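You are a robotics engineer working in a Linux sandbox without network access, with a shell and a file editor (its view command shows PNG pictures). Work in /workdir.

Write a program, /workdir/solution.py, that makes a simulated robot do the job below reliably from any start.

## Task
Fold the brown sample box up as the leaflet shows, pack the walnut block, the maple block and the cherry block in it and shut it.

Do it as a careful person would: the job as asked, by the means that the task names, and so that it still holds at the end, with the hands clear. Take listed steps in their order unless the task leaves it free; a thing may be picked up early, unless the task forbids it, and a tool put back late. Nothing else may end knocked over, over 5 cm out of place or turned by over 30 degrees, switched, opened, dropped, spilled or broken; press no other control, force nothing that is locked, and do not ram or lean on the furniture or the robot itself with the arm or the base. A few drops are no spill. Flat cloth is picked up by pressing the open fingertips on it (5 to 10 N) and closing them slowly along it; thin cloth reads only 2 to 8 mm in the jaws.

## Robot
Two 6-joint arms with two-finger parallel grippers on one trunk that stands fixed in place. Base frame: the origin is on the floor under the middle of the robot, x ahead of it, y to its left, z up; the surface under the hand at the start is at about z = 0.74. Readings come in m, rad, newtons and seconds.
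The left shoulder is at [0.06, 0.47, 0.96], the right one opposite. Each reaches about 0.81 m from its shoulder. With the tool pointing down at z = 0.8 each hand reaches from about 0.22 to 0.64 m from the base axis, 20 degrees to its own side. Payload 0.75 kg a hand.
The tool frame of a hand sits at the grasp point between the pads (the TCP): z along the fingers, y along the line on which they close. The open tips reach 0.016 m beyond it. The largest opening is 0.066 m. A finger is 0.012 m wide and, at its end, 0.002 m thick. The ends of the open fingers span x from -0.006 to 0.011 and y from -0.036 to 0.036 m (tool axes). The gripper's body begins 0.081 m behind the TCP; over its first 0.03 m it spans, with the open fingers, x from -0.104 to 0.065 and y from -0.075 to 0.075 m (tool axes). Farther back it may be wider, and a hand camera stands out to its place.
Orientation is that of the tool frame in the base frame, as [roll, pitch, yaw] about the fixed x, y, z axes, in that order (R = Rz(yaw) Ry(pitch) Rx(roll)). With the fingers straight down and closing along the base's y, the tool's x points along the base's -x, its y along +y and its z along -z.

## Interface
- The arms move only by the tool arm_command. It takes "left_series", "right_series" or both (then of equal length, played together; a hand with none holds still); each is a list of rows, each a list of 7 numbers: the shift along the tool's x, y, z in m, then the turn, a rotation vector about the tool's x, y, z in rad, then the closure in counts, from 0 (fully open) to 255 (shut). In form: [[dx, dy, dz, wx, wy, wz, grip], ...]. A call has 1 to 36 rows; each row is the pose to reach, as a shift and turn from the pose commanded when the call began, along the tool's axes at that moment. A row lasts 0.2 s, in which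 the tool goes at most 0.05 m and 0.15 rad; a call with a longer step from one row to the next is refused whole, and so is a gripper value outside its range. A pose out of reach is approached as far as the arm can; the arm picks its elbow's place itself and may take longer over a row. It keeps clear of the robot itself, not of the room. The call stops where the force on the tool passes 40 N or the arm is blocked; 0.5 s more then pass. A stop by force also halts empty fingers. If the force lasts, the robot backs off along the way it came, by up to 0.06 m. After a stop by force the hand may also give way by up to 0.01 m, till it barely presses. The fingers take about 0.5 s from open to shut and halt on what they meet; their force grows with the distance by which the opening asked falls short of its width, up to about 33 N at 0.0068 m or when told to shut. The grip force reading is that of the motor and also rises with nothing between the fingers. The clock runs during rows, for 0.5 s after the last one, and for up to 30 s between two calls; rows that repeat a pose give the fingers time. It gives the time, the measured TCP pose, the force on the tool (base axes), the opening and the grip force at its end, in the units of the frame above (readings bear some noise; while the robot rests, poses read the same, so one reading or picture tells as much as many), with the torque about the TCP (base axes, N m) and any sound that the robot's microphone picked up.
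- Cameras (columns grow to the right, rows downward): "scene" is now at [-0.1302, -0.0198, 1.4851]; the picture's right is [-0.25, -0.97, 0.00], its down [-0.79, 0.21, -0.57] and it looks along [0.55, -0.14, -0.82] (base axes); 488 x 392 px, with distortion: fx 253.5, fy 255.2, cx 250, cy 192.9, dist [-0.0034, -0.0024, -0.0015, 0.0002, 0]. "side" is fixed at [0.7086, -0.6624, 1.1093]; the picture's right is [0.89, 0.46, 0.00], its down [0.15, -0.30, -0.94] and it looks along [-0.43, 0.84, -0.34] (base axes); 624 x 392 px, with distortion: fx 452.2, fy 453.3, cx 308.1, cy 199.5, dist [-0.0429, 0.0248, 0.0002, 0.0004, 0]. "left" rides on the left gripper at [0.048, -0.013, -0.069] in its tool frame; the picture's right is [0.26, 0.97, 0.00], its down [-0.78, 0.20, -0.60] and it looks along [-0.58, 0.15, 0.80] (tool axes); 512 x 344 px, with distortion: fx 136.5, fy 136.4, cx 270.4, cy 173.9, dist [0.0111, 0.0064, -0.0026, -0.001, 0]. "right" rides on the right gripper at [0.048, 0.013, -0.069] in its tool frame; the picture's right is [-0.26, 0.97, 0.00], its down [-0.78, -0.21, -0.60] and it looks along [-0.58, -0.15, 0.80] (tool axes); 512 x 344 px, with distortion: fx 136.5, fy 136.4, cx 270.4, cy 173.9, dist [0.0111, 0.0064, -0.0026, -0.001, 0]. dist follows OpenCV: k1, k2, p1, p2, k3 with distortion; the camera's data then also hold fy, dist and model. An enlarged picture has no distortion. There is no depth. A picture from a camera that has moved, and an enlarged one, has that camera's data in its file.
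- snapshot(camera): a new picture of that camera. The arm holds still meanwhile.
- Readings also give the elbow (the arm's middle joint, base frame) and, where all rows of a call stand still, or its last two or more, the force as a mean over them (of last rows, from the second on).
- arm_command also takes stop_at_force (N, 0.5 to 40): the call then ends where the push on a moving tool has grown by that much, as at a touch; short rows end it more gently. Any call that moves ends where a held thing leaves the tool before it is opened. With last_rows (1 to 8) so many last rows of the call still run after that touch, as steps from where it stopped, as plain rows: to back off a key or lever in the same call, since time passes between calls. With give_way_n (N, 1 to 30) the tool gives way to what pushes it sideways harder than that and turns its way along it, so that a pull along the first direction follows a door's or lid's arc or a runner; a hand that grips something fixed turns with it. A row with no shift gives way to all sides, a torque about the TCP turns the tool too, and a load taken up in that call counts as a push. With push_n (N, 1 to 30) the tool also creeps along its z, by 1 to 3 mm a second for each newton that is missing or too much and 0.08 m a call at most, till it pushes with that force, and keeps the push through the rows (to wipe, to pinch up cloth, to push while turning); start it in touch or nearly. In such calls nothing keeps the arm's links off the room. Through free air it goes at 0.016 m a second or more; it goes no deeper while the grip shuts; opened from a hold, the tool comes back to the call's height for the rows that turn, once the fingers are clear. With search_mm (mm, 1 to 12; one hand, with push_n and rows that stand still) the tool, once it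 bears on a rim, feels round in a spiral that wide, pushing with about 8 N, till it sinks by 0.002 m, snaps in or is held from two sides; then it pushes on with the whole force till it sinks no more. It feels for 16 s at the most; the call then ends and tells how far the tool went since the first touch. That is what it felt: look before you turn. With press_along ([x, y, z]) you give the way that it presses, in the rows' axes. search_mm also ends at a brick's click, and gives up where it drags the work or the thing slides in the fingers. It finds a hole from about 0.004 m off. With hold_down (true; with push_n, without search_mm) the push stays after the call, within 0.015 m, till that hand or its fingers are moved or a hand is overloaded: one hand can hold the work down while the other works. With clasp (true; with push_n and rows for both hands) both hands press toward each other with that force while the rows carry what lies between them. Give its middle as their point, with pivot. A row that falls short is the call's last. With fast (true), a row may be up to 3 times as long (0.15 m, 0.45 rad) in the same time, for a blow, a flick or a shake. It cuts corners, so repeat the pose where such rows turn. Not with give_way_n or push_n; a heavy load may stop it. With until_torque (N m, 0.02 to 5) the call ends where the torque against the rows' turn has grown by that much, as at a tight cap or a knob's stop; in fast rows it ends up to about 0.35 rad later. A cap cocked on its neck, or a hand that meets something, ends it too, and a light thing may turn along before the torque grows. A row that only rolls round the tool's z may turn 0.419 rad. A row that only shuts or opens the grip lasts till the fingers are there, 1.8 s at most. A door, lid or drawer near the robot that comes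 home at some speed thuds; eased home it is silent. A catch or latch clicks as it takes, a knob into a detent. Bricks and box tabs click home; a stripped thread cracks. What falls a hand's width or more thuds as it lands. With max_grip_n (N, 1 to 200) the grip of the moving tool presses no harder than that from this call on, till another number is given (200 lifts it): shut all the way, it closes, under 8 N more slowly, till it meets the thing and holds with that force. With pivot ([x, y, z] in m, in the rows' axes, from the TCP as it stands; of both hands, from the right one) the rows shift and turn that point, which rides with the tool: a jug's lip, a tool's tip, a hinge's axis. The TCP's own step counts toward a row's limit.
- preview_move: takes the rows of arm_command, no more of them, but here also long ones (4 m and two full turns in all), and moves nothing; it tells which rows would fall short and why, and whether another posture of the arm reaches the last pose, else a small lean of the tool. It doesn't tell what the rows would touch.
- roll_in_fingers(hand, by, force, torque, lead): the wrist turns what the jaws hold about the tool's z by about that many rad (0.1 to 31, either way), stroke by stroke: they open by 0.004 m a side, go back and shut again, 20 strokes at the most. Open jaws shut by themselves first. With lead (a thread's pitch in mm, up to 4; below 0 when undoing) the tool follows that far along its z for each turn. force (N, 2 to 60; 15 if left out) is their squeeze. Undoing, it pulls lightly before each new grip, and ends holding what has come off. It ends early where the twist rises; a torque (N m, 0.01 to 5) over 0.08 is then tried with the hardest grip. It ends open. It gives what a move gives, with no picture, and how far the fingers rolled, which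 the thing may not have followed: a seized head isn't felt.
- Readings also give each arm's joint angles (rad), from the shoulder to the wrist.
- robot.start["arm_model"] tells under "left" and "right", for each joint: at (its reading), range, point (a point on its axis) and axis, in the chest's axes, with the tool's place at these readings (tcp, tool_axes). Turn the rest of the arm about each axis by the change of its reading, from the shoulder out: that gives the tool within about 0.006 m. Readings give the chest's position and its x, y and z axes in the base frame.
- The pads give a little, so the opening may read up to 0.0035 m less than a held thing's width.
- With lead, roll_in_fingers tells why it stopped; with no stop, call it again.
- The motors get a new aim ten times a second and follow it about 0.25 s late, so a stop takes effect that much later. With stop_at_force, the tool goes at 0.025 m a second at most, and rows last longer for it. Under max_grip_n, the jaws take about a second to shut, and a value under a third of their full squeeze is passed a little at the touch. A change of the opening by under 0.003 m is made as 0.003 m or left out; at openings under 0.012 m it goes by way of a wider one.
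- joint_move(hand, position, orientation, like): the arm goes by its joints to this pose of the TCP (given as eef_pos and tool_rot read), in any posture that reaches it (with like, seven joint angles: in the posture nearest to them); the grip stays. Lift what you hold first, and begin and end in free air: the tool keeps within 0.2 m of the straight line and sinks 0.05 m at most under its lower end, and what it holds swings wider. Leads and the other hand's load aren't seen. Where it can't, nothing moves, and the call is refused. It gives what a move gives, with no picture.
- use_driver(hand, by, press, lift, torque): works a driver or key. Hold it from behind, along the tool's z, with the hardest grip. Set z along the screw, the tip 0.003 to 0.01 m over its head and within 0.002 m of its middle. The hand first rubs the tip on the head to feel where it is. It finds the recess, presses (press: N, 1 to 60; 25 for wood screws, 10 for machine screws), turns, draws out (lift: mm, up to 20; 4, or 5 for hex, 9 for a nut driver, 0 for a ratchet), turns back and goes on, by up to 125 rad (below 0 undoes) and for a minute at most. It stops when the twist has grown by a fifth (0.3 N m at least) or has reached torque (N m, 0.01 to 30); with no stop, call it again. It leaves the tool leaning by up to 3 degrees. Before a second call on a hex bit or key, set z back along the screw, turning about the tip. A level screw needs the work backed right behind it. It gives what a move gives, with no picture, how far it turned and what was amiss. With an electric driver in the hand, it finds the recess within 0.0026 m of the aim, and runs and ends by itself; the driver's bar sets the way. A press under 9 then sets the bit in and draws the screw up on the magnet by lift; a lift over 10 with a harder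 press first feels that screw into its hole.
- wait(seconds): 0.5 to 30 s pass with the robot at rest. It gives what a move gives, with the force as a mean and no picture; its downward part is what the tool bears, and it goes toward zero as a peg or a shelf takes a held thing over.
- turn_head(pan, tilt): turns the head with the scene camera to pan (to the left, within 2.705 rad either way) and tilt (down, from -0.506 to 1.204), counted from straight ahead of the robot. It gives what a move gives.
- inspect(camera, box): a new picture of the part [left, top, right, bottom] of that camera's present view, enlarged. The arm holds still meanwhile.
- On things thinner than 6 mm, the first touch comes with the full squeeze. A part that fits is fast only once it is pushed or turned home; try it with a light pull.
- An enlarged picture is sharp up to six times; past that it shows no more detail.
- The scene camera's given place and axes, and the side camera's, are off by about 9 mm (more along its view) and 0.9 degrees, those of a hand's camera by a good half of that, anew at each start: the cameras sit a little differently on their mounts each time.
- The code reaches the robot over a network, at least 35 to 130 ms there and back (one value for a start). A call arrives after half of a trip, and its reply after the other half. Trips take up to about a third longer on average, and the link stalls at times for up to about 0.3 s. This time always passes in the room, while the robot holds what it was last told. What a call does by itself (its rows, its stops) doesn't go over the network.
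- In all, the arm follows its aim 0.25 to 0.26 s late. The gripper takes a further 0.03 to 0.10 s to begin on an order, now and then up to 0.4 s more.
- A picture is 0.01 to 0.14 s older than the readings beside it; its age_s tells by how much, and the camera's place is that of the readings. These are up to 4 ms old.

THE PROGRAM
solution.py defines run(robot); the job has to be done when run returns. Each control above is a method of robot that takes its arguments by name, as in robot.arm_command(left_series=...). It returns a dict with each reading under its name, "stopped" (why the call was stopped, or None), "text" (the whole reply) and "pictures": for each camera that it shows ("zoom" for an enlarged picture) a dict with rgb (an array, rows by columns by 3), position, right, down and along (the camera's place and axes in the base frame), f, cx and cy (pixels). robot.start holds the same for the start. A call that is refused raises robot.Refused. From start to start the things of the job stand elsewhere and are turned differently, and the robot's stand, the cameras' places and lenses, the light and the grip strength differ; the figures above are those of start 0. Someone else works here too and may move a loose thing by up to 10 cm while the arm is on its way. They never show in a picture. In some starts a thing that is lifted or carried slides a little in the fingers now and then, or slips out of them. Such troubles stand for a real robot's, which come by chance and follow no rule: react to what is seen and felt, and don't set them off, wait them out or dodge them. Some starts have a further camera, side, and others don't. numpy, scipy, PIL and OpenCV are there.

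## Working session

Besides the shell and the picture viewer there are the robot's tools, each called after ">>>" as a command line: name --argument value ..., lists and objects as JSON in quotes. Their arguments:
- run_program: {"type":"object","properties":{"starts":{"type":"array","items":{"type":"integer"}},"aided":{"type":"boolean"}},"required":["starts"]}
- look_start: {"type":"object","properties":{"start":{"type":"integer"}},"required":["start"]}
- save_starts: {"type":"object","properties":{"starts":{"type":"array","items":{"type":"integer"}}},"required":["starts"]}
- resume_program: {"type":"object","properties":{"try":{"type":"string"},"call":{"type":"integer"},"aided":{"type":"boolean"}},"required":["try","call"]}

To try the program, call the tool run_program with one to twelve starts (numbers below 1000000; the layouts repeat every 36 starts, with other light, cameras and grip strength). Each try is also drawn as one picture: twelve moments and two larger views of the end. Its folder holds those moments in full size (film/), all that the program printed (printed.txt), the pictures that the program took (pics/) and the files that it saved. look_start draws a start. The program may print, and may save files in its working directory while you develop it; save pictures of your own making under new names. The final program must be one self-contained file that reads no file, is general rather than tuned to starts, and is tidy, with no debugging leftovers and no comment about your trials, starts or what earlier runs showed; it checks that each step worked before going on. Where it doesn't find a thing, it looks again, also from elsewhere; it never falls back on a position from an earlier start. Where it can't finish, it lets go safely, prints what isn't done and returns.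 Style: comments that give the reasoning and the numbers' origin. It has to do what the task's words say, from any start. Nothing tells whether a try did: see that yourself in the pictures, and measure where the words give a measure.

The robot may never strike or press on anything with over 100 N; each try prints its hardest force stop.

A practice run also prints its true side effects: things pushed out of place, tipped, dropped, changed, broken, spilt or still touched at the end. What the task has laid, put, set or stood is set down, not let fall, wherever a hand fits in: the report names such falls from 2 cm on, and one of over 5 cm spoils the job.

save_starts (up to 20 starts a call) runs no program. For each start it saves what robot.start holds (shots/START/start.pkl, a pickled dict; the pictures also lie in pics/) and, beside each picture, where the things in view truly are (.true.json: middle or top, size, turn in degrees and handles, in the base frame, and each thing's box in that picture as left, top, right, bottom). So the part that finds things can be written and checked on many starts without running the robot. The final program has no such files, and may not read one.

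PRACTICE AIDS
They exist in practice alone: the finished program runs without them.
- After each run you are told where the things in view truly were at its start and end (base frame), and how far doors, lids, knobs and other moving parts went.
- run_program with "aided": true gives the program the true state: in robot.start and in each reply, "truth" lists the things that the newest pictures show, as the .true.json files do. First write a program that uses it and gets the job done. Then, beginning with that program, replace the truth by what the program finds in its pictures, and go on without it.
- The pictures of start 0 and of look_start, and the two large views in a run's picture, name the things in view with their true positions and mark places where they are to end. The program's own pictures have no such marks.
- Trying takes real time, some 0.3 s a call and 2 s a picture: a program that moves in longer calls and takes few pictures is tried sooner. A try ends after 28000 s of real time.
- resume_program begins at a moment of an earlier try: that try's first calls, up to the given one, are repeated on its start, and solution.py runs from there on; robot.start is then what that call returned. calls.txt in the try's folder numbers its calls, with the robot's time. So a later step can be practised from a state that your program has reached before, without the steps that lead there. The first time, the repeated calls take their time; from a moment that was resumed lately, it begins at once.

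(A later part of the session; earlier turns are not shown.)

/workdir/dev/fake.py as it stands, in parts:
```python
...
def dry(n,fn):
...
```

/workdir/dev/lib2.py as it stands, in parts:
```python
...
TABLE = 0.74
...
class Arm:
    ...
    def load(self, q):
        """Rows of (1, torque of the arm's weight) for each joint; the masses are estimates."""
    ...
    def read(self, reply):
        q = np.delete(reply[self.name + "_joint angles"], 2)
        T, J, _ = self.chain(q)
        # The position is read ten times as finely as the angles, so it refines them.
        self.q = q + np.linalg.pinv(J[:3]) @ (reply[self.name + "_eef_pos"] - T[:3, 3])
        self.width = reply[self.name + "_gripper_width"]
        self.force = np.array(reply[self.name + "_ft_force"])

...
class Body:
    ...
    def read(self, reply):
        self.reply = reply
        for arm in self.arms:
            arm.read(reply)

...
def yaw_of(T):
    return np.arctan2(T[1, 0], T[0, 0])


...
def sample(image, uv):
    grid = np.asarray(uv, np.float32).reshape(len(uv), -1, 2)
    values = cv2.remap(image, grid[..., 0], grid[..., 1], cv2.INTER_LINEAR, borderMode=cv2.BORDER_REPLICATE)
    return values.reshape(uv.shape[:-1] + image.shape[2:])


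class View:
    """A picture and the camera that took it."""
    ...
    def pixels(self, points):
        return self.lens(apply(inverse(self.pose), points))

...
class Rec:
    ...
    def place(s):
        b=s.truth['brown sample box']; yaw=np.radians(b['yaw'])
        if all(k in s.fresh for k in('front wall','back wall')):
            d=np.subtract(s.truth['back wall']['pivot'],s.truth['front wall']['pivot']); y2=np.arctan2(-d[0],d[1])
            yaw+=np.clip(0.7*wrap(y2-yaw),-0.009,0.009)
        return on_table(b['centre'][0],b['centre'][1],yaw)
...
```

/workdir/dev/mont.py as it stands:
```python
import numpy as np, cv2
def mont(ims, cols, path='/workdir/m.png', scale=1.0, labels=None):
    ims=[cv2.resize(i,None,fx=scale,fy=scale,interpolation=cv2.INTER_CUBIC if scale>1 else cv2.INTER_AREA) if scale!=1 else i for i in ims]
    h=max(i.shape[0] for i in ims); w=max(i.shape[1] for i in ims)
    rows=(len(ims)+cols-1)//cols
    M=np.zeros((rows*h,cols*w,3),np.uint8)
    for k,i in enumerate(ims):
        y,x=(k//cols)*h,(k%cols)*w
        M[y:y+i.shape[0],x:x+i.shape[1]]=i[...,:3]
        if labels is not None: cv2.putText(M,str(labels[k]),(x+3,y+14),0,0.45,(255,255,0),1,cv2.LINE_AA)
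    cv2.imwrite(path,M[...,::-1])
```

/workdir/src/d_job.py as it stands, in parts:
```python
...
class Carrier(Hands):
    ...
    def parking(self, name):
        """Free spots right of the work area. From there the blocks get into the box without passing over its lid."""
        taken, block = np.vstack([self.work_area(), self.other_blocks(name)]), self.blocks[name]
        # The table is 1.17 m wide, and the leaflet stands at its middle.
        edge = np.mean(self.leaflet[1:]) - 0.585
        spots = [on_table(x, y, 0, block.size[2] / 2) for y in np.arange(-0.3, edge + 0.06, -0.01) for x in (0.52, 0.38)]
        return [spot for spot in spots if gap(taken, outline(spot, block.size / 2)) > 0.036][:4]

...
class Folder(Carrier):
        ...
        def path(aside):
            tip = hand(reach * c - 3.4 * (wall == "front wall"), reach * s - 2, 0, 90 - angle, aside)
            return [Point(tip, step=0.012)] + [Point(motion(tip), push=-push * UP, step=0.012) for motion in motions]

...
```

```bash
cd /workdir && cat src/c_vision.py src/z_dev.py dev/dry.py dev/fake.py dev/t_all.py dev/lg.py dev/mk.sh dev/o.sh dev/x1.py dev/x2.py
```

```text
# ---------------------------------------------------------------- pictures

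OUTLINE = [(0, -176.1), (27.5, -176.1), (29.5, -179), (60.5, -179), (62.5, -176.1), (76, -176.1), (78.6, -127.1),
           (82.5, -127.1), None,
           (84.2, -127.1), (84.2, -136.7), (114.8, -136.7), (124.7, -116.9), (124.7, -78.6), (126.6, -78.6),
           (126.6, 78.6), (124.7, 78.6), (124.7, 110.3), (114.8, 130.6), (84.2, 130.6), None,
           (77.8, 133.3), (84.2, 134.4), (92.3, 139.8), (102.2, 151.5), (114.4, 172.4), (114.4, 258.4),
           (77.8, 272.4), (77.8, 279.6), (72.7, 280), (61.2, 316), (0, 316), None,
           (26.9, -77), (26.9, -72.4), (63.3, -72.4), (63.3, -77), (26.9, -77)]


def outline_samples():
    points, normals = [], []
    for a, b in zip(OUTLINE[:-1], OUTLINE[1:]):
        if a is None or b is None or np.hypot(*np.subtract(b, a)) < 6:
            continue
        length, t = np.hypot(*np.subtract(b, a)), unit(np.subtract(b, a))
        count = max(1, int((length - 3) / 4))
        for s, side in itertools.product((np.arange(count) + 0.5) / count, (1, -1)):
            p = a + t * (1.5 + s * (length - 3))
            points.append([side * p[0] * MM, p[1] * MM, CARD / 2])
            normals.append([side * t[1], -t[0], 0])
    return np.array(points), np.array(normals)


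RIM, RIM_OUT = outline_samples()


def finger_corners(side, width):
    """Corners of a finger's hull in the tip frame."""
    return np.array([[x * half * MM, side * (width / 2 + y * MM), -back * MM]
                     for back, half, inner, outer in ((0, 6, 0, 2), (16, 11.5, 0, 8), (56, 25, 4, 23), (73, 30, 6, 25), (97, 17, 6, 25))
                     for x in (-1, 1) for y in (inner, outer)])


def sample(image, uv):
    grid = np.asarray(uv, np.float32).reshape(len(uv), -1, 2)
    values = cv2.remap(image, grid[..., 0], grid[..., 1], cv2.INTER_LINEAR, borderMode=cv2.BORDER_REPLICATE)
    return values.reshape(uv.shape[:-1] + image.shape[2:])


class View:
    """A picture and the camera that took it."""

    def __init__(self, picture):
        self.rgb = picture["rgb"].astype(np.float32)
        self.height, self.width = self.rgb.shape[:2]
        self.f = np.array([picture["f"], picture.get("fy", picture["f"])])
        self.centre = np.array([picture["cx"], picture["cy"]])
        self.dist = picture.get("dist")
        u, _, v = np.linalg.svd(np.column_stack([picture["right"], picture["down"], picture["along"]]))
        self.told = self.pose = pose(picture["position"], u @ v)
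        self.free = np.ones(self.rgb.shape[:2], np.float32)
        self.warm = cv2.GaussianBlur(self.rgb[..., 0] - self.rgb[..., 2], (0, 0), 0.7)

    def lens(self, points):
        """Pixels of points given in the camera's frame."""
        xy = points[..., :2] / np.maximum(points[..., 2:], 1e-3)
        if self.dist is not None:
            k1, k2, p1, p2, k3 = self.dist
            x, y = np.moveaxis(np.clip(xy, -4, 4), -1, 0)
            r2 = x * x + y * y
            k = 1 + r2 * (k1 + r2 * (k2 + r2 * k3))
            xy = np.stack([x * k + 2 * p1 * x * y + p2 * (r2 + 2 * x * x), y * k + p1 * (r2 + 2 * y * y) + 2 * p2 * x * y], -1)
        return self.centre + self.f * xy

    def pixels(self, points):
        return self.lens(apply(inverse(self.pose), points))

    def inside(self, uv, margin=3):
        return ((uv > margin) & (uv < [self.width - 1 - margin, self.height - 1 - margin])).all(-1)

    def hide(self, corners, margin):
        """Mark the pixels behind a convex thing as of no use."""
        local = apply(inverse(self.pose), corners)
        i, j = np.triu_indices(len(local), 1)
        dense = np.concatenate([local[i] + s * (local[j] - local[i]) for s in np.linspace(0, 1, 7)])
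        dense = dense[dense[:, 2] > 0.004]
        if len(dense) > 2:
            hull = cv2.convexHull(np.clip(self.lens(dense), -3000, 3000).astype(np.int32))
            cv2.fillConvexPoly(self.free, hull, 0)
            cv2.polylines(self.free, [hull], True, 0, 2 * margin + 1)


def fit_blank(view, X, reaches=(16, 10, 6, 4, 3, 2, 2)):
    """Refine the flat blank's pose X in a camera's frame from the steps from card to table.
    Returns the pose, its information matrix, and the number and share of the rim's points that fit."""
    along = np.cross(RIM_OUT, [0, 0, 1.0])
    for reach in reaches:
        uv = view.lens(apply(X, RIM))
        t = unit(view.lens(apply(X, RIM + 1e-4 * along)) - uv)
        n = np.column_stack([t[:, 1], -t[:, 0]])
        n *= np.sign(((view.lens(apply(X, RIM + 1e-4 * RIM_OUT)) - uv) * n).sum(1))[:, None]
        steps = np.arange(-reach - 1, reach + 1.01, 0.5)
        line = uv[:, None] + n[:, None] * steps[:, None]
        warm = sample(view.warm, line)
        drop = (warm[:, :-2] - warm[:, 2:]) * (sample(view.free, line)[:, 1:-1] > 0.99)
        i, k = np.arange(len(uv)), np.clip(drop.argmax(1), 1, drop.shape[1] - 2)
        a, b, c = drop[i, k - 1], drop[i, k], drop[i, k + 1]
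        edge = uv + n * (steps[k + 1] + 0.25 * np.clip((a - c) / np.minimum(a - 2 * b + c, -1e-6), -2, 2))[:, None]
        seen = (apply(X, RIM)[:, 2] > 0.02) & view.inside(uv) & (sample(view.free, uv[:, None])[:, 0] > 0.99)
        used = seen & (b > 3)
        if used.sum() < 20:
            return X, np.zeros((6, 6)), 0, 0
        for _ in range(4):
            local = apply(X, RIM)
            miss = ((edge - view.lens(local)) * n).sum(1)
            slope = np.column_stack([((view.lens(local + d) - view.lens(local)) * n).sum(1) / 1e-5 for d in 1e-5 * np.eye(3)])
            J = np.hstack([slope, np.cross(local, slope)])
            weight = used / (1 + (miss / max(0.4, reach / 4)) ** 2)
            information = J.T @ (J * weight[:, None])
            damping = np.diag([1e4] * 3 + [1e2] * 3) * (reach / 4) ** 2 * (10 if reach > 5 else 1)
            X = twist(np.linalg.solve(information + damping, J.T @ (weight * miss))) @ X
    good = (used & (np.abs(miss) < 1)).sum()
    return X, information, good, good / seen.sum()


def search_blank(view, X):
    """As fit_blank, from a guess that may be some degrees off: first try turns of the camera."""
    best = []
    for a, b in itertools.product(np.radians(np.arange(-10, 10.1, 1.25)), repeat=2):
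        Y = pose(R=rot([a, b, 0])) @ X
        local = apply(Y, RIM)
        uv = view.lens(local)
        n = unit(view.lens(apply(Y, RIM + 1e-4 * RIM_OUT)) - uv)
        pair = np.stack([uv - 4 * n, uv + 4 * n], 1)
        seen = (local[:, 2] > 0.02) & view.inside(uv) & (sample(view.free, pair).min(1) > 0.99)
        best.append((np.clip(-np.diff(sample(view.warm, pair))[:, 0], -20, 20) @ seen, a, b))
    fits = [fit_blank(view, pose(R=rot([a, b, 0])) @ X) for _, a, b in sorted(best)[-3:] + [(0, 0, 0)]]
    return max(fits, key=lambda fit: fit[2] * fit[3])


def calibrate(arms, shots, blank):
    """Fit joint offsets, base shift and camera mount of both arms, and the blank's place,
    to shots of (arm, joints, camera in the tip frame as told, blank in the camera, information)."""
    spread = np.r_[np.tile(np.r_[[0.012, 0.012, 0.015, 0.04, 0.04, 0.04], [0.006] * 3, [0.005] * 3, [0.008] * 3], 2), 0.03, 0.03, 0.1]
    floor = np.diag([0.0004 ** 2] * 3 + [0.0015 ** 2] * 3)
    roots = [np.linalg.cholesky(np.linalg.inv(0.4 * np.linalg.inv(s[4] + np.eye(6)) + floor)).T for s in shots]

    def take(x):
        x = x * spread
        for arm, part in zip(arms, (x[:15], x[15:30])):
            arm.offsets, arm.shift, arm.mount = part[:6], part[6:9], twist(part[9:])
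        return on_table(*(blank + x[30:]))

    def misses(x):
        B = take(x)
        return np.concatenate([x] + [root @ untwist(X @ inverse(B) @ arm.tip(q) @ camera @ arm.mount)
                                     for root, (arm, q, camera, X, _) in zip(roots, shots)])

    fit = least_squares(misses, np.zeros(33), method="lm")
    return take(fit.x), np.sqrt((fit.fun[33:].reshape(-1, 6) ** 2).mean(1))


# Hand poses that look at the blank from many postures: x, y, z, lean's heading, lean, jaws' turn.
CALIBRATION = [(0.32, 0.22, 0.88, 90, 10, 60), (0.38, 0.10, 0.85, 170, 30, 0), (0.36, 0.0, 0.85, 115, 30, 30),
               (0.33, 0.10, 0.86, 120, 15, -40), (0.30, 0.18, 0.86, -30, 15, -70), (0.40, 0.12, 0.85, 60, 30, -70),
               (0.34, 0.02, 0.84, 120, 25, -130), (0.33, 0.16, 0.86, 70, 45, -90)]


# ---------------------------------------------------------------- dev harness
import pickle, time, os, traceback, copy, sys
np.set_printoptions(precision=3, suppress=True, linewidth=170)
def truth_name(n):
    n=n.replace('brown sample box ','').replace('right','far').replace('left','near').replace('lid wing','wing').replace('lid flap','flap')
    return n
def short(n): return ''.join(w[0] for w in n.replace('wing','Wing').split()) if ' ' in n else n
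class Rec:
    def __init__(s,robot):
        s._r=robot; s.start=robot.start; s.Refused=robot.Refused; s.log=[]; s.truth={}; s.n=0; s.base=0; s.tag=''; s.t0=time.time(); s.fresh=set(); s.said={}; s.why=None
        s._tr(robot.start)
    def _tr(s,r):
        t=r.get('truth')
        if t is None: return
        if isinstance(t,dict): t=t['things']
        s.fresh=set()
        for x in t:
            k=truth_name(x['name']); s.truth[k]=x; s.fresh.add(k)
    def __getattr__(s,k):
        if k.startswith('_'): raise AttributeError(k)
        def f(**a):
            r=getattr(s._r,k)(**a); s.n+=1; s._tr(r)
            keep=dict(r)
            if 'pictures' in keep: keep['pictures']={c:dict(p,rgb=cv2.imencode('.png',p['rgb'])[1]) for c,p in (r['pictures'] or {}).items()}
            s.log.append(dict(call=k,args=a,r=keep,tag=s.tag,why=s.why,n=s.base+s.n,extra=s.extra() if keep.get('pictures') else None))
            ex=[l for l in r['text'].split('\n') if l and k in('arm_command','wait','joint_move') and not l.startswith(('left_','right_','time','chest','head','left joints','right joints','stops so far'))]
            if ex: print('  !',s.base+s.n,s.tag,[x[:160] for x in ex])
            return r
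        return f
    def extra(s): return None
    def place(s):
        b=s.truth['brown sample box']; yaw=np.radians(b['yaw'])
        if all(k in s.fresh for k in('front wall','back wall')):
            d=np.subtract(s.truth['back wall']['pivot'],s.truth['front wall']['pivot']); y2=np.arctan2(-d[0],d[1])
            yaw+=np.clip(0.7*wrap(y2-yaw),-0.009,0.009)
        return on_table(b['centre'][0],b['centre'][1],yaw)
    def angles(s): return {k:s.truth[k]['now'] for k in PANELS if k in s.truth}
    def block(s,n):
        b=s.truth[n+' block']; return on_table(b['centre'][0],b['centre'][1],np.radians(b['yaw']),b['centre'][2]-TABLE)
    def state(s):
        b=s.truth['brown sample box']
        return '%s y%g t%g '%(b['centre'][:2],b['yaw'],b.get('tilt',0))+' '.join('%s%s=%.0f'%(short(k),'' if k in s.fresh else '?',v) for k,v in s.angles().items() if abs(v)>0.6 and abs(v-s.said.get(k,0))>1.5 and not s.said.update({k:v}))
class Aided(Job):
    verbose=True
    def hand_view(s,arm):
        v=View(s.robot.snapshot(camera=arm.name)['pictures'][arm.name])
        v.cam=inverse(arm.chain(arm.q)[0]@TIP)@v.told
        v.pose=arm.tip()@v.cam@arm.mount
        for k in (1,-1): v.hide(apply(arm.tip(),finger_corners(k,arm.width)),9)
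        return v
    def zoom(s,P,half=0.2,camera='scene'):
        if camera not in s.cams:
            s.cams[camera]=View(s.robot.snapshot(camera=camera)['pictures'][camera])
        v=s.cams[camera]; u=v.pixels(np.array(P,float)); a=v.height/v.width; h=max(half*v.f[0]/np.linalg.norm(P-v.pose[:3,3]),v.width/12+.5)
        u=np.clip(u,[h,h*a],[v.width-1-h,v.height-1-h*a])
        return s.robot.inspect(camera=camera,box=[int(u[0]-h),int(u[1]-h*a),int(u[0]+h),int(u[1]+h*a)])
    def begin(s):
        r=s.robot; s.cams={}; s.G=np.eye(4)
        r.turn_head(pan=0.0,tilt=1.0)
        for arm in s.arms: s.body.fix_aim(arm,rest(arm))
        s.zoom([0.42,0.05,TABLE],0.5); s.zoom([0.32,0.1,TABLE],0.3)
        B=B0=r.place(); shots=[]; blank=np.array([B0[0,3],B0[1,3],yaw_of(B0)])
        for arm in s.arms:
            m=-arm.sign
            for x,y,z,az,tilt,jaws in CALIBRATION:
                s.body.move({arm:[Point(pose([x,m*y,z],lean(m*az,tilt,m*jaws)),step=0.035,by_joints=True)]},learn=True)
                v=s.hand_view(arm); X,info,n,share=search_blank(v,inverse(v.pose)@B)
                if n>40 and share>0.7:
                    shots.append((arm,arm.q.copy(),v.cam,X,info)); B,chi=calibrate(s.arms,shots,blank)
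            s.retire(arm)
        s.zoom([0.32,0.1,TABLE],0.3)
        print('cal',len(shots),'chi max',chi.max().round(1),'moved',(r.place()-B0)[:2,3])
        s.G=B@inverse(r.place()); print('G',untwist(s.G)*1000)
        v=s.cams['scene']; X,Y=np.meshgrid(np.arange(0.5,0.8,0.003),np.arange(-0.4,0.6,0.003),indexing='ij')
        im=sample(v.rgb,v.pixels(np.stack([X,Y,X*0+TABLE],-1))).min(-1); n,lab,st,_=cv2.connectedComponentsWithStats((im>0.72*np.percentile(im,95)).astype(np.uint8))
        k=1+st[1:,4].argmax(); foot=X[lab==k].min(); row=(lab==k)&(X<foot+0.03); s.leaflet=(foot-0.01,Y[row].min(),Y[row].max()); print('leaflet',np.round(s.leaflet,3))
        s.look()
    traced=()
    def look(s,*loose):
        s.robot.why=('look',loose,sys._getframe(1).f_code.co_name)
        s.zoom(s.box.at(0,65) if s.box else [0.32,0.1,TABLE],0.29)
        s.box=Box(s.G@s.robot.place(),s.robot.angles())
        st=s.robot.state()
        if s.verbose and (loose or '=' in st or s.robot.why[2]=='settle'): print('    look',s.robot.base+s.robot.n,*loose,st)
        s.robot.why=None
    def tblock(s,n):
        T=s.G@s.robot.block(n); return Block(T,ON_EDGE if 0.0165<T[2,3]-TABLE<0.023 else LYING)
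    def find_blocks(s):
        s.robot.why=('blocks',); s.zoom([0.48,0.0,TABLE],0.6); s.robot.why=None
        s.blocks={n:s.tblock(n) for n in BLOCKS}; s.box=Box(s.G@s.robot.place(),s.robot.angles())
        print('    blocks',s.robot.base+s.robot.n,[(n[0],*b.place[:3,3].round(3).tolist(),round(np.degrees(yaw_of(b.place)))) for n,b in s.blocks.items()])
    def block_shift(s,name,arm):
        s.robot.why=('hover',name,arm.name); s.hand_view(arm); s.robot.why=None
        d=apart(s.tblock(name).place,s.blocks[name].place)
        if d[0]>0.012 or d[1]>0.2: raise Setback('block moved %s'%(d,))
        return np.eye(4)
    def check_grip(s,name,arm):
        s.robot.why=('held',name,arm.name); s.hand_view(arm); s.robot.why=None
        T=s.tblock(name).place; print('      held',name[0],arm.name[0],'w%.1f'%(arm.width*1e3),((T[:3,3]-arm.tip()[:3,3])*1e3).round(0),s.robot.truth[name+' block'].get('tilt',''))
        Job.check_grip(s,name,arm)
    def move(s,paths,**o):
        Job.move(s,paths,**o); f=sys._getframe(1)
        if f.f_code.co_name in s.traced: s.note('%s:%d'%(f.f_code.co_name,f.f_lineno-f.f_code.co_firstlineno),list(paths)[0])
    def note(s,what,arm,info=(),half=0.16):
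        s.zoom(s.box.at(0,65),0.29)
        print('  ',what,s.robot.base+s.robot.n,((apply(inverse(s.box.place),arm.tip()[:3,3]))*1e3).round(1),((arm.tip()-arm.tip(arm.planned))[:3,3]*1e3).round(1),'w%.1f g%.1f'%(arm.width*1e3,s.body.reply[arm.name+'_gripper_force']),arm.force,s.robot.state())
    def mark(s,name):
        n=s.robot.base+s.robot.n
        s.marks[name]=copy.deepcopy(dict(n=n,arms=[a.__dict__ for a in s.arms],truth=s.robot.truth,job=plain({k:v for k,v in s.__dict__.items() if k not in('robot','body','left','right','arms','marks')})))
        print('MARK',name,n,'t %.0f'%s.body.reply['time'])
def plain(x):
    if isinstance(x,(Box,View,Block)): return ('obj',type(x).__name__,x.__dict__)
    if isinstance(x,dict): return {k:plain(v) for k,v in x.items()}
    return x
def unplain(x):
    if isinstance(x,tuple) and len(x)==3 and isinstance(x[0],str) and x[0]=='obj':
        o=object.__new__(globals()[x[1]]); o.__dict__.update(x[2]); return o
    if isinstance(x,dict): return {k:unplain(v) for k,v in x.items()}
    return x
def play(robot,steps,source=None,cls=None,quiet=False):
    """source: (glob of runs, mark): the run whose mark matches the present readings is taken."""
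    import glob
    real=sys.stdout
    if quiet: sys.stdout=open('out.txt','w')
    robot=Rec(robot); job=(cls or Aided)(robot); job.marks={}
    if source:
        best=[]
        for f in glob.glob('/workdir/runs/%s/marks.pkl'%source[0]):
            m=pickle.load(open(f,'rb')).get(source[1])
            if m: best.append((sum(np.abs(a.q-c['q']).sum() for a,c in zip(job.arms,m['arms'])),f,m))
        d,f,m=min(best,key=lambda b:b[0]); print('resumed',f,source[1],round(d,4))
        for a,c in zip(job.arms,m['arms']): a.__dict__.update(c)
        job.body.read(robot.start); job.__dict__.update(unplain(m['job'])); robot.base=m['n']
        for k,v in m['truth'].items(): robot.truth.setdefault(k,v)
    robot.extra=lambda:dict(q=[a.q.copy() for a in job.arms],width=[a.width for a in job.arms],cal=[(a.offsets,a.shift,a.mount) for a in job.arms],G=getattr(job,'G',None),truth=copy.deepcopy(robot.truth),fresh=set(robot.fresh),box=job.box and (job.box.place.copy(),dict(job.box.angles)),blocks={n:(b.place.copy(),b.size) for n,b in job.blocks.items()})
    try:
        for step in steps:
            name=step if isinstance(step,str) else step.__name__
            robot.tag=name; print('==',name)
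            getattr(job,step)() if isinstance(step,str) else step(job)
            job.mark(name)
    except Exception: traceback.print_exc(file=__import__('sys').stdout)
    job.mark('end')
    pickle.dump(job.marks,open('marks.pkl','wb')); pickle.dump(robot.log,open('log.pkl','wb'))
    sys.stdout.flush(); sys.stdout=real
    print('real s',round(time.time()-robot.t0),'calls',robot.n)
ALL=['begin','clear_table','far_side','near_side','ears','front_up','front_roll','wings','flap','back_wall','pack','shut']
# kinematic dry run with a rough collision model (no simulation)
exec(open('/workdir/dev/fake.py').read())
def grid(x,y,z,st=8):
    a=[np.linspace(l,h,int((h-l)/st)+2) for l,h in (x,y,z)]
    P=np.array(list(itertools.product(*a))); keep=sum((P[:,i]==a[i][0])|(P[:,i]==a[i][-1]) for i in range(3))>0
    return P[keep]*MM
def hand_points(arm,q,w):
    F=[]
    for side in (1,-1):
        c=finger_corners(side,w).reshape(5,4,3)
        for a,b in zip(c[:-1],c[1:]):
            for s in np.linspace(0,1,5): F.append(a+s*(b-a))
    F=np.vstack(F); y=13*arm.sign
    B=np.vstack([grid((-18,18),(-80,80),(-125,-97)),grid((30,66),(y-16,y+16),(-105,-72)),grid((-106,-60),(-22,22),(-165,-115)),grid((-40,40),(-40,40),(-215,-125),12)])
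    T=arm.tip(q); _,_,(sh,el,wr)=arm.chain(q)
    A=np.vstack([a+s*(b-a) for a,b in ((sh,el),(el,wr)) for s in np.linspace(0,1,15)])
    return apply(T,F),apply(T,B),A
def watch(job,verbose=True):
    body=job.body; job.tag=''
    def move(paths,**o):
        R={arm:Body.rows(arm,pts) for arm,pts in paths.items()}; n=max(map(len,R.values())); worst=[9,9,9,9,9]
        for i in range(n):
            for arm,rows in R.items():
                q,w,p=rows[min(i,len(rows)-1)]; arm.planned=arm.q=q; arm.opening=w; arm.width=max(w,0.002); arm.push=p
            H=[hand_points(a,a.q,a.opening) for a in job.arms]; P=[np.vstack(h[:2]) for h in H]
            d=min(gap(*P),gap(H[0][2],P[1])-0.04,gap(H[1][2],P[0])-0.04)
            allp=np.vstack(P); deck=np.hypot(np.maximum(allp[:,0]-0.17,0),np.maximum(allp[:,2]-0.833,0)).min()
            worst=np.minimum(worst,[d,min(h[1][:,2].min() for h in H)-TABLE,deck,min(a.q[4] for a in job.arms),min(a.q[2] for a in job.arms)])
        job.nrows+=n; job.ncalls+=1
        if verbose and (worst[0]<0.025 or worst[1]<0.03 or worst[2]<0.015 or worst[3]<0.4): print('   ',job.ncalls,'hands %.0f body-table %.0f deck %.0f q4 %.2f q2 %.2f'%(*(np.array(worst[:3])*1e3),*worst[3:]))
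        return None
    body.move=move; job.ncalls=0; job.note=lambda *a,**k:None; job.slow=False
# kinematic dry run: checks only that the code runs and the poses are reachable
import sys,pickle,json,glob
exec(open('/workdir/solution.py').read())
class Fake:
    Refused=Exception
    def __init__(s,n):
        s.start=pickle.load(open(f'/workdir/shots/{n}/start.pkl','rb'))
    def wait(s,**k): pass
NEXT={'far side':(10,86),'near side':(11,85),'front wall':(38,),'inner wall':(90,),'near wing':(11,90),'far wing':(11,90),'flap':(8,68),'back wall':(16,43),'lid':(90,)}
class Dry(Job):
    def look(s,*loose):
        for n in loose:
            a=s.box.angles; was=s.was.get(n,0); a[n]=s.was[n]=next((x for x in NEXT.get(n,(84,)) if x>was+1),was)
            if n=='inner wall': a['front wall']=a['wall top']=90
    def find_blocks(s): pass
    def block_shift(s,name,arm): return np.eye(4)
    def check_grip(s,name,arm): pass
    def pull(s,name):
        print('  pull',name); Job.pull(s,name); b=s.blocks[name]; arm=min(s.arms,key=lambda a:np.linalg.norm(a.shoulder-b.place[:3,3]))
        b.place=moved(b.place,0.05*unit((arm.shoulder-b.place[:3,3])*[1,1,0]))
    def put(s,name,arm,tip):
        print('  put',name,arm.name,tip[:3,3].round(3),'lean %.0f'%np.degrees(np.arccos(-tip[2,2]))); Job.put(s,name,arm,tip)
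def dry(n,fn):
    f=Fake(n); job=Dry(f); body=job.body; job.was={}
    T={}
    for g in glob.glob(f'/workdir/shots/{n}/pics/*.true.json'):
        for t in json.load(open(g))['things']: T[t['name']]=t
    b=T['brown sample box']; job.box=Box(on_table(*b['centre'][:2],np.radians(b['yaw'])))
    job.blocks={k:Block(on_table(*T[k+' block']['centre'][:2],np.radians(T[k+' block']['yaw']),0.009)) for k in BLOCKS}
    my=b['centre'][1]*0.6+0.05
    job.leaflet=(max(0.58,max(p.footprint()[:,0].max() for p in job.blocks.values())+0.02),my-0.21,my+0.21)
    job.nrows=0
    for a in job.arms: a.planned=a.q=a.joints_for(rest(a))
    fn(job)
exec(open('/workdir/dev/dry.py').read())
def g(job):
    watch(job)
    for st in steps: print(st); getattr(job,st)()
    print(job.nrows,job.ncalls)
steps=ALL[1:] if len(sys.argv)<3 else sys.argv[2].split(',')
for n in sys.argv[1].split(','):
    print('== start',n); dry(int(n),g)
import sys,pickle
sys.path.insert(0,'/workdir/dev')
from lib2 import *
from mont import mont
def load(run):
    log=pickle.load(open(f'/workdir/runs/{run}/log.pkl','rb')); marks=pickle.load(open(f'/workdir/runs/{run}/marks.pkl','rb'))
    arms=[Arm('left'),Arm('right')]
    for a,c in zip(arms,marks['end']['arms']): a.__dict__.update(c)
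    return log,marks,arms
def true_box(e):
    r=object.__new__(Rec); r.truth=e['extra']['truth']; r.fresh=e['extra']['fresh']; return Box(e['extra']['G']@r.place(),r.angles())
def pic(e):
    k,p=list(e['r']['pictures'].items())[0]; return dict(p,rgb=cv2.imdecode(p['rgb'],1))
def pics(run,ns,cols=3,scale=1.0):
    log=load(run)[0]; es=[e for e in log if e['n'] in ns and e['r'].get('pictures')]
    mont([pic(e)['rgb'] for e in es],cols,labels=[e['n'] for e in es],scale=scale)
if __name__=='__main__':
    if sys.argv[1]=='p':
        ns=[int(x) for x in sys.argv[3:]] if '-' not in sys.argv[3] else range(int(sys.argv[3].split('-')[0]),int(sys.argv[3].split('-')[1])+1)
        pics(sys.argv[2],ns,int(os.environ.get('C',3)),float(os.environ.get('S',1)))
    else:
        run,k,name,lo,hi=sys.argv[1:6]; log,marks,arms=load(run); arm=arms['lr'.index(k)]; box=None
        for e in log:
            if e['extra'] and e['extra']['G'] is not None: box=true_box(e)
            if int(lo)<=e['n']<=int(hi) and e['call']=='arm_command' and arm.name+'_series' in e['args']:
                arm.read(e['r']); T=inverse(box.crease(name))@arm.tip(); f=np.sign(T[0,1])
                t=[(T[:3,3]+s*f*T[:3,1]*arm.width/2)[[0,2]]*1e3 for s in(-1,1)]
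                print(e['n'],len(e['args'][arm.name+'_series']),'in',t[0].round(1),'out',t[1].round(1),'w %.1f'%(arm.width*1e3),'cmd %.1f'%(66*(1-e['args'][arm.name+'_series'][-1][6]/255)),'g',e['r'][arm.name+'_gripper_force'],'F',arm.force,'M',e['r'][arm.name+'_torque'])
#!/bin/bash
# usage: mk.sh experiment.py
cd /workdir; cat src/a_core.py src/b_box.py src/c_vision.py src/d_job.py src/z_dev.py > dev/lib2.py; cat dev/lib2.py $1 > solution.py; python3 -c "import ast;ast.parse(open('/workdir/solution.py').read())"
#!/bin/bash
# usage: o.sh RUN from-mark [width]
sed -n "/== $2/,\$p" /workdir/runs/$1/out.txt | grep -v "^  File\|~~\|\^\^\|^    [a-zA-Z_.]*[( ].*(\|^Traceback" | sed 's/ [a-z]*?\?=-\?1\b//g' | cut -c1-${3:-170}
def run(robot):
    play(robot,ALL,quiet=True)
def run(robot):
    play(robot,['shut'],('040_*','pack'),quiet=True)
```

```bash
cd /workdir && dev/mk.sh dev/x1.py && time python3 dev/t_all.py 7 clear_table 2>&1 | tail -40; ls shots; ls runs
```

```text
    32 hands 539 body-table 65 deck 207 q4 0.35 q2 1.81
    33 hands 568 body-table 66 deck 207 q4 0.36 q2 1.93
  pull maple
    35 hands 541 body-table 92 deck 175 q4 0.39 q2 2.01
    36 hands 545 body-table 65 deck 173 q4 0.31 q2 2.01
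    37 hands 556 body-table 65 deck 164 q4 0.25 q2 2.01
    38 hands 587 body-table 66 deck 164 q4 0.25 q2 2.01
  pull maple
    40 hands 565 body-table 92 deck 138 q4 0.30 q2 2.01
    41 hands 568 body-table 65 deck 134 q4 0.22 q2 2.01
    42 hands 578 body-table 65 deck 105 q4 0.13 q2 2.01
    43 hands 603 body-table 66 deck 105 q4 0.13 q2 2.01
    44 hands 597 body-table 112 deck 119 q4 0.34 q2 2.01
  pull maple
    45 hands 586 body-table 92 deck 95 q4 0.22 q2 2.01
    46 hands 591 body-table 65 deck 91 q4 0.12 q2 2.01
    47 hands 599 body-table 65 deck 62 q4 0.04 q2 2.01
    48 hands 627 body-table 66 deck 62 q4 0.05 q2 2.01
    49 hands 610 body-table 109 deck 80 q4 0.28 q2 2.01
  pull maple
    50 hands 602 body-table 92 deck 49 q4 0.14 q2 2.01
    51 hands 610 body-table 65 deck 42 q4 0.03 q2 2.01
Traceback (most recent call last):
  File "/workdir/dev/t_all.py", line 8, in <module>
    print('== start',n); dry(int(n),g)
                         ~~~^^^^^^^^^^
  File "<string>", line 34, in dry
  File "/workdir/dev/t_all.py", line 4, in g
    for st in steps: print(st); getattr(job,st)()
                                ~~~~~~~~~~~~~~~^^
  File "<string>", line 846, in clear_table
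  File "<string>", line 694, in attempt
  File "<string>", line 846, in <lambda>
  File "<string>", line 835, in clear_block
  File "<string>", line 19, in pull
  File "<string>", line 796, in pull
  File "<string>", line 636, in move
  File "<string>", line 21, in move
  File "<string>", line 262, in rows
Trouble: the left hand cannot go straight to [0.302 0.366 0.76 ]
0
1
10
11
2
3
4
5
6
7
8
9
002_start0
003_start0
004_start1
005_start1
006_start1
007_start1
007_start7
008_start1
009_start1
010_start1
011_start1
012_start1
013_start1
014_start1
015_start1
016_start1
017_start1
018_start1
019_start1
020_start1
021_start1
022_start1
023_start1
024_start1
025_start1
025_start5
025_start9
026_start5
027_start5
028_start2
028_start3
028_start5
029_start2
029_start3
029_start5
030_start2
030_start3
030_start5
031_start5
032_start5
033_start5
034_start5
035_start5
036_start5
037_start5
038_start5
039_start5
040_start5
041_start5
042_start5
real	0m5.164s
user	0m4.687s
sys	0m0.180s
```

```bash
cd /workdir && cat > /tmp/a.py <<'E'
exec(open('/workdir/dev/dry.py').read())
def g(job):
    print('box',job.box.place[:2,3].round(3),round(np.degrees(yaw_of(job.box.place))),'leaflet',np.round(job.leaflet,3))
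    for n,b in job.blocks.items(): print('   ',n,b.place[:2,3].round(3),round(np.degrees(yaw_of(b.place))),'parking',[s[:2,3].round(2).tolist() for s in job.parking(n)][:2])
for n in range(12):
    print('== start',n,end=' '); dry(int(n),g)
E
python3 /tmp/a.py; python3 dev/t_all.py 7 clear_table 2>&1 | grep -v hands | head -20
```

```text
== start 0 box [0.28  0.019] -29 leaflet [ 0.611 -0.149  0.271]
    walnut [0.555 0.149] -113 parking [[0.52, -0.35], [0.38, -0.35]]
    maple [ 0.445 -0.095] -111 parking [[0.52, -0.35], [0.38, -0.35]]
    cherry [ 0.454 -0.217] -141 parking [[0.52, -0.35], [0.38, -0.35]]
== start 1 box [ 0.334 -0.082] 2 leaflet [ 0.606 -0.209  0.211]
    walnut [0.494 0.182] 78 parking [[0.52, -0.35], [0.38, -0.35]]
    maple [ 0.54  -0.078] 50 parking [[0.52, -0.35], [0.38, -0.35]]
    cherry [ 0.526 -0.229] 152 parking [[0.52, -0.35], [0.38, -0.35]]
== start 2 box [0.291 0.064] -10 leaflet [ 0.635 -0.122  0.298]
    walnut [0.483 0.154] 69 parking [[0.52, -0.35], [0.38, -0.35]]
    maple [0.591 0.263] -83 parking [[0.52, -0.35], [0.38, -0.35]]
    cherry [ 0.485 -0.045] 130 parking [[0.52, -0.35], [0.38, -0.35]]
== start 3 box [ 0.311 -0.057] -2 leaflet [ 0.656 -0.194  0.226]
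    walnut [0.584 0.267] -34 parking [[0.52, -0.35], [0.38, -0.35]]
    maple [0.503 0.118] 54 parking [[0.52, -0.35], [0.38, -0.35]]
    cherry [ 0.529 -0.192] -130 parking [[0.52, -0.35], [0.38, -0.35]]
== start 4 box [ 0.264 -0.061] -15 leaflet [ 0.581 -0.197  0.223]
    walnut [0.512 0.217] 42 parking [[0.52, -0.35], [0.38, -0.35]]
    maple [0.496 0.022] 152 parking [[0.52, -0.35], [0.38, -0.35]]
    cherry [ 0.481 -0.134] 167 parking [[0.52, -0.35], [0.38, -0.35]]
== start 5 box [0.329 0.026] 23 leaflet [ 0.647 -0.144  0.276]
    walnut [0.564 0.159] -75 parking [[0.52, -0.35], [0.38, -0.35]]
    maple [0.552 0.032] -17 parking [[0.52, -0.35], [0.38, -0.35]]
    cherry [ 0.608 -0.079] -91 parking [[0.52, -0.35], [0.38, -0.35]]
== start 6 box [0.304 0.015] -20 leaflet [ 0.649 -0.151  0.269]
    walnut [0.526 0.192] 70 parking [[0.52, -0.35], [0.38, -0.35]]
    maple [0.524 0.056] -168 parking [[0.52, -0.35], [0.38, -0.35]]
    cherry [ 0.576 -0.135] -18 parking [[0.52, -0.35], [0.38, -0.35]]
== start 7 box [0.33  0.088] 9 leaflet [ 0.611 -0.107  0.313]
    walnut [0.491 0.333] -2 parking [[0.52, -0.35], [0.38, -0.35]]
    maple [0.527 0.207] -79 parking [[0.52, -0.35], [0.38, -0.35]]
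    cherry [0.539 0.007] -150 parking [[0.52, -0.35], [0.38, -0.35]]
== start 8 box [ 0.295 -0.061] 22 leaflet [ 0.608 -0.197  0.223]
    walnut [0.485 0.214] 110 parking [[0.52, -0.35], [0.38, -0.35]]
    maple [0.535 0.028] -162 parking [[0.52, -0.35], [0.38, -0.35]]
    cherry [ 0.531 -0.069] 8 parking [[0.52, -0.35], [0.38, -0.35]]
== start 9 box [0.314 0.177] 17 leaflet [ 0.582 -0.054  0.366]
    walnut [0.529 0.312] 109 parking [[0.52, -0.35], [0.38, -0.35]]
    maple [0.514 0.168] -90 parking [[0.52, -0.35], [0.38, -0.35]]
    cherry [ 0.512 -0.017] 89 parking [[0.52, -0.35], [0.38, -0.35]]
== start 10 box [0.298 0.118] 10 leaflet [ 0.58  -0.089  0.331]
    walnut [0.491 0.189] 42 parking [[0.52, -0.35], [0.38, -0.35]]
    maple [0.522 0.017] 81 parking [[0.52, -0.35], [0.38, -0.35]]
    cherry [ 0.469 -0.121] 111 parking [[0.52, -0.35], [0.38, -0.35]]
== start 11 box [0.344 0.081] -6 leaflet [ 0.627 -0.111  0.309]
    walnut [0.532 0.178] -61 parking [[0.52, -0.35], [0.38, -0.35]]
    maple [0.558 0.007] -42 parking [[0.52, -0.35], [0.38, -0.35]]
    cherry [ 0.516 -0.171] 30 parking [[0.52, -0.35], [0.38, -0.35]]
== start 7
clear_table
  put cherry right [ 0.52 -0.35  0.75] lean 25
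  put walnut left [0.52 0.   0.75] lean 30
  put walnut right [ 0.38 -0.35  0.75] lean 30
  pull maple
  pull maple
  pull maple
  pull maple
  pull maple
  pull maple
Traceback (most recent call last):
  File "/workdir/dev/t_all.py", line 8, in <module>
    print('== start',n); dry(int(n),g)
                         ~~~^^^^^^^^^^
  File "<string>", line 34, in dry
  File "/workdir/dev/t_all.py", line 4, in g
    for st in steps: print(st); getattr(job,st)()
                                ~~~~~~~~~~~~~~~^^
  File "<string>", line 846, in clear_table
```

```bash
cd /workdir && ls shots/7/pics/ && python3 - <<'E'
import sys
sys.path.insert(0,'dev')
from mont import mont
import cv2,glob
ims=[cv2.imread(glob.glob(f'shots/{n}/pics/*scene.png')[0])[...,::-1] for n in range(12)]
mont(ims,4,labels=list(range(12)),scale=1.0)
E
```

```text
000_left.json
000_left.png
000_left.true.json
000_right.json
000_right.png
000_right.true.json
000_scene.json
000_scene.png
000_scene.true.json
000_side.json
000_side.png
000_side.true.json
```

View /workdir/m.png

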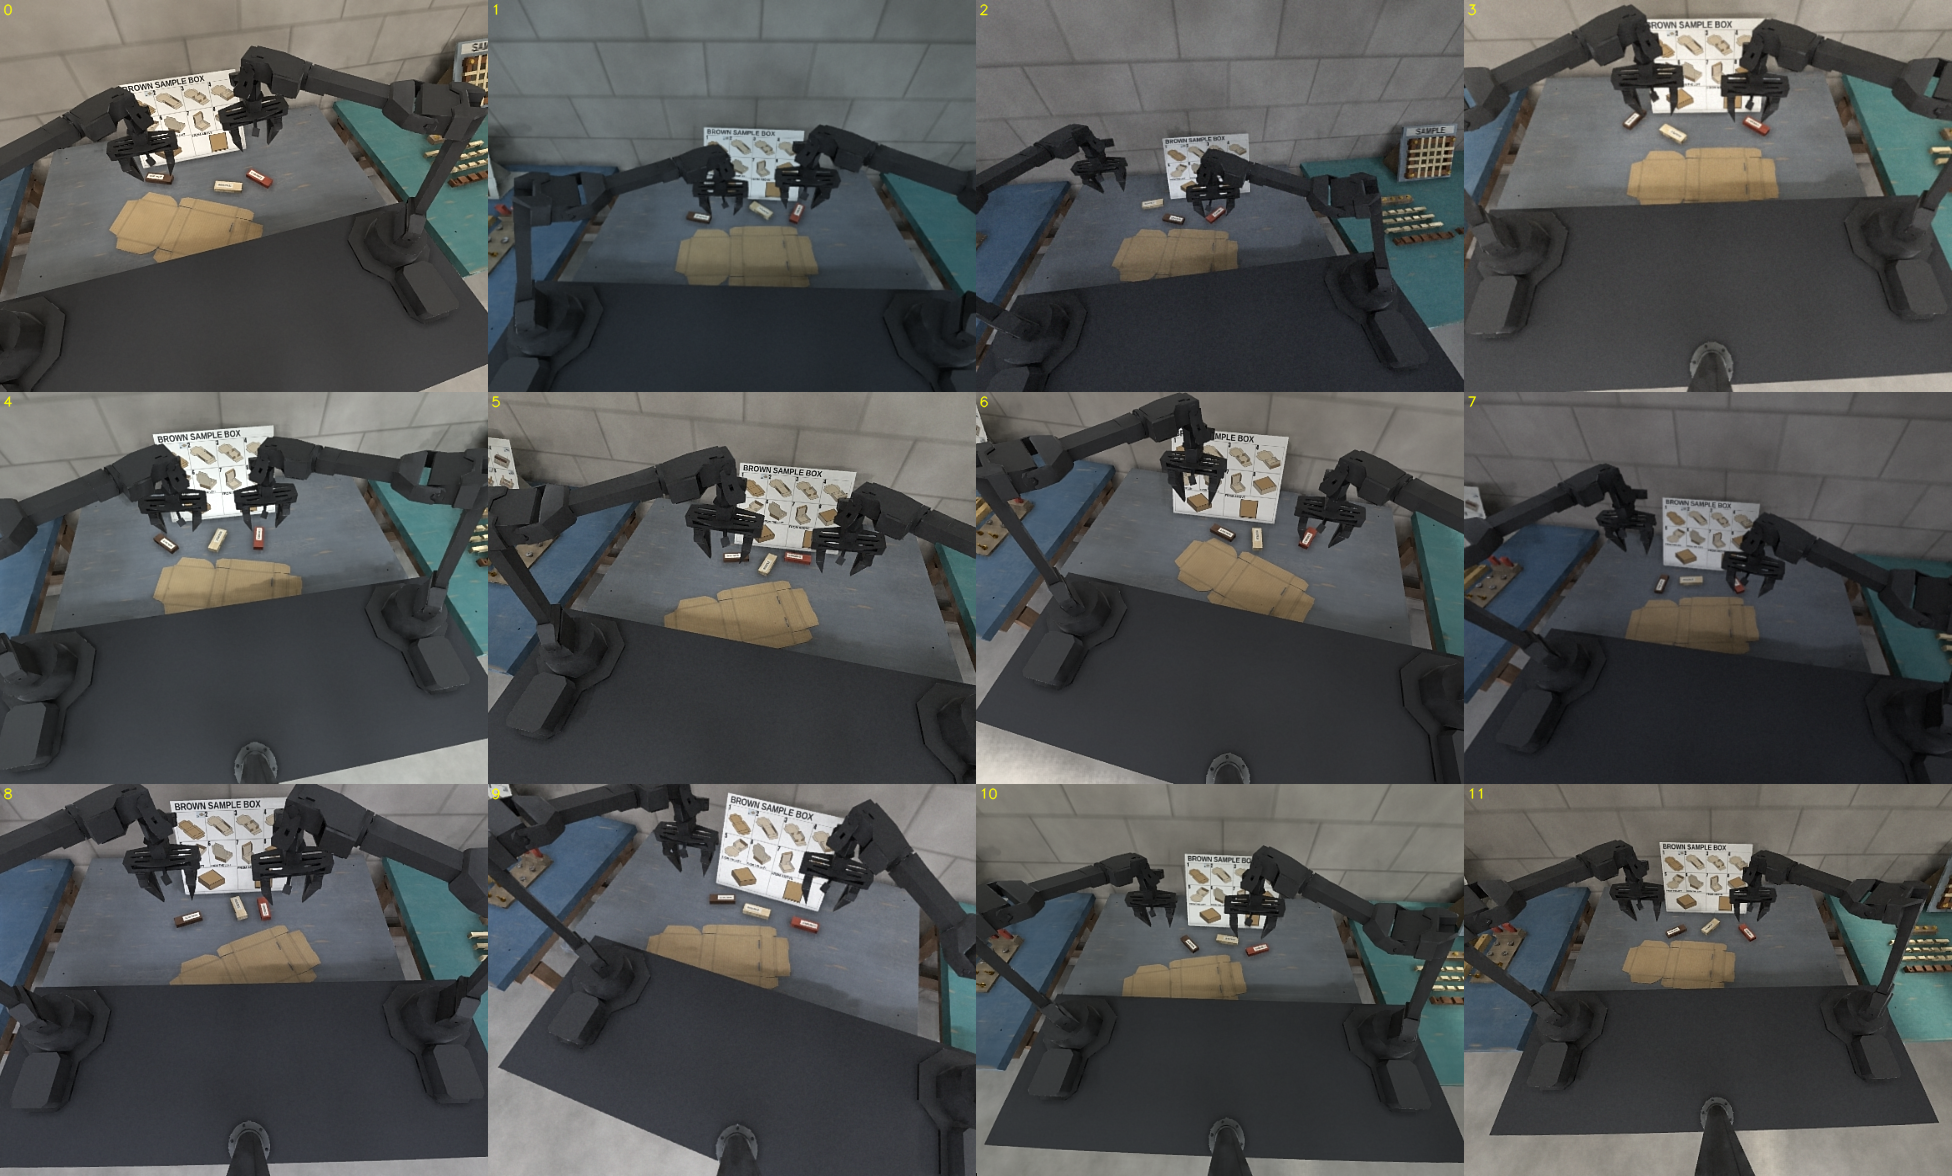

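```bash
cd /workdir && cat > /tmp/a.py <<'E'
import sys,pickle
sys.path.insert(0,'dev')
from lib2 import *
from mont import mont
ims=[]
for n in range(12):
    st=pickle.load(open(f'shots/{n}/start.pkl','rb')); v=View(st['pictures']['scene'])
    X,Y=np.meshgrid(np.arange(0.9,0.1,-0.0025),np.arange(0.8,-0.8,-0.0025),indexing='ij')
    im=sample(v.rgb,v.pixels(np.stack([X,Y,X*0+TABLE],-1))); im=np.clip(im*1.4,0,255).astype(np.uint8)
    for y in (-0.6,-0.5,-0.4,0,0.4,0.5,0.6): c=int((0.8-y)/0.0025); cv2.line(im,(c,0),(c,320),(255,255,0),1)
    for x in (0.2,0.4,0.6): c=int((0.9-x)/0.0025); cv2.line(im,(0,c),(640,c),(255,255,0),1)
    ims.append(im)
mont(ims,3,labels=list(range(12)),scale=1.0)
E
python3 /tmp/a.py; python3 -c "
import json
for t in json.load(open('/workdir/shots/7/pics/000_scene.true.json'))['things']: print(t)" | grep -v "sample box " | cut -c1-250
```

```text
{'name': 'brown sample box', 'centre': [0.33, 0.088, 0.741], 'size': [0.163, 0.163, 0.003], 'yaw': 9.0, 'tilt': 0, 'foot_top_z': [0.74, 0.743], 'box': [225, 213, 269, 251]}
{'name': 'walnut block', 'centre': [0.491, 0.333, 0.749], 'size': [0.1, 0.036, 0.018], 'yaw': -2.0, 'tilt': 0, 'foot_top_z': [0.74, 0.758], 'box': [190, 182, 205, 202]}
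{'name': 'maple block', 'centre': [0.527, 0.207, 0.749], 'size': [0.1, 0.036, 0.018], 'yaw': -79.0, 'tilt': 0, 'foot_top_z': [0.74, 0.758], 'box': [215, 184, 238, 194]}
{'name': 'cherry block', 'centre': [0.539, 0.007, 0.749], 'size': [0.1, 0.036, 0.018], 'yaw': -150.0, 'tilt': 0, 'foot_top_z': [0.74, 0.758], 'box': [270, 184, 280, 202]}
```

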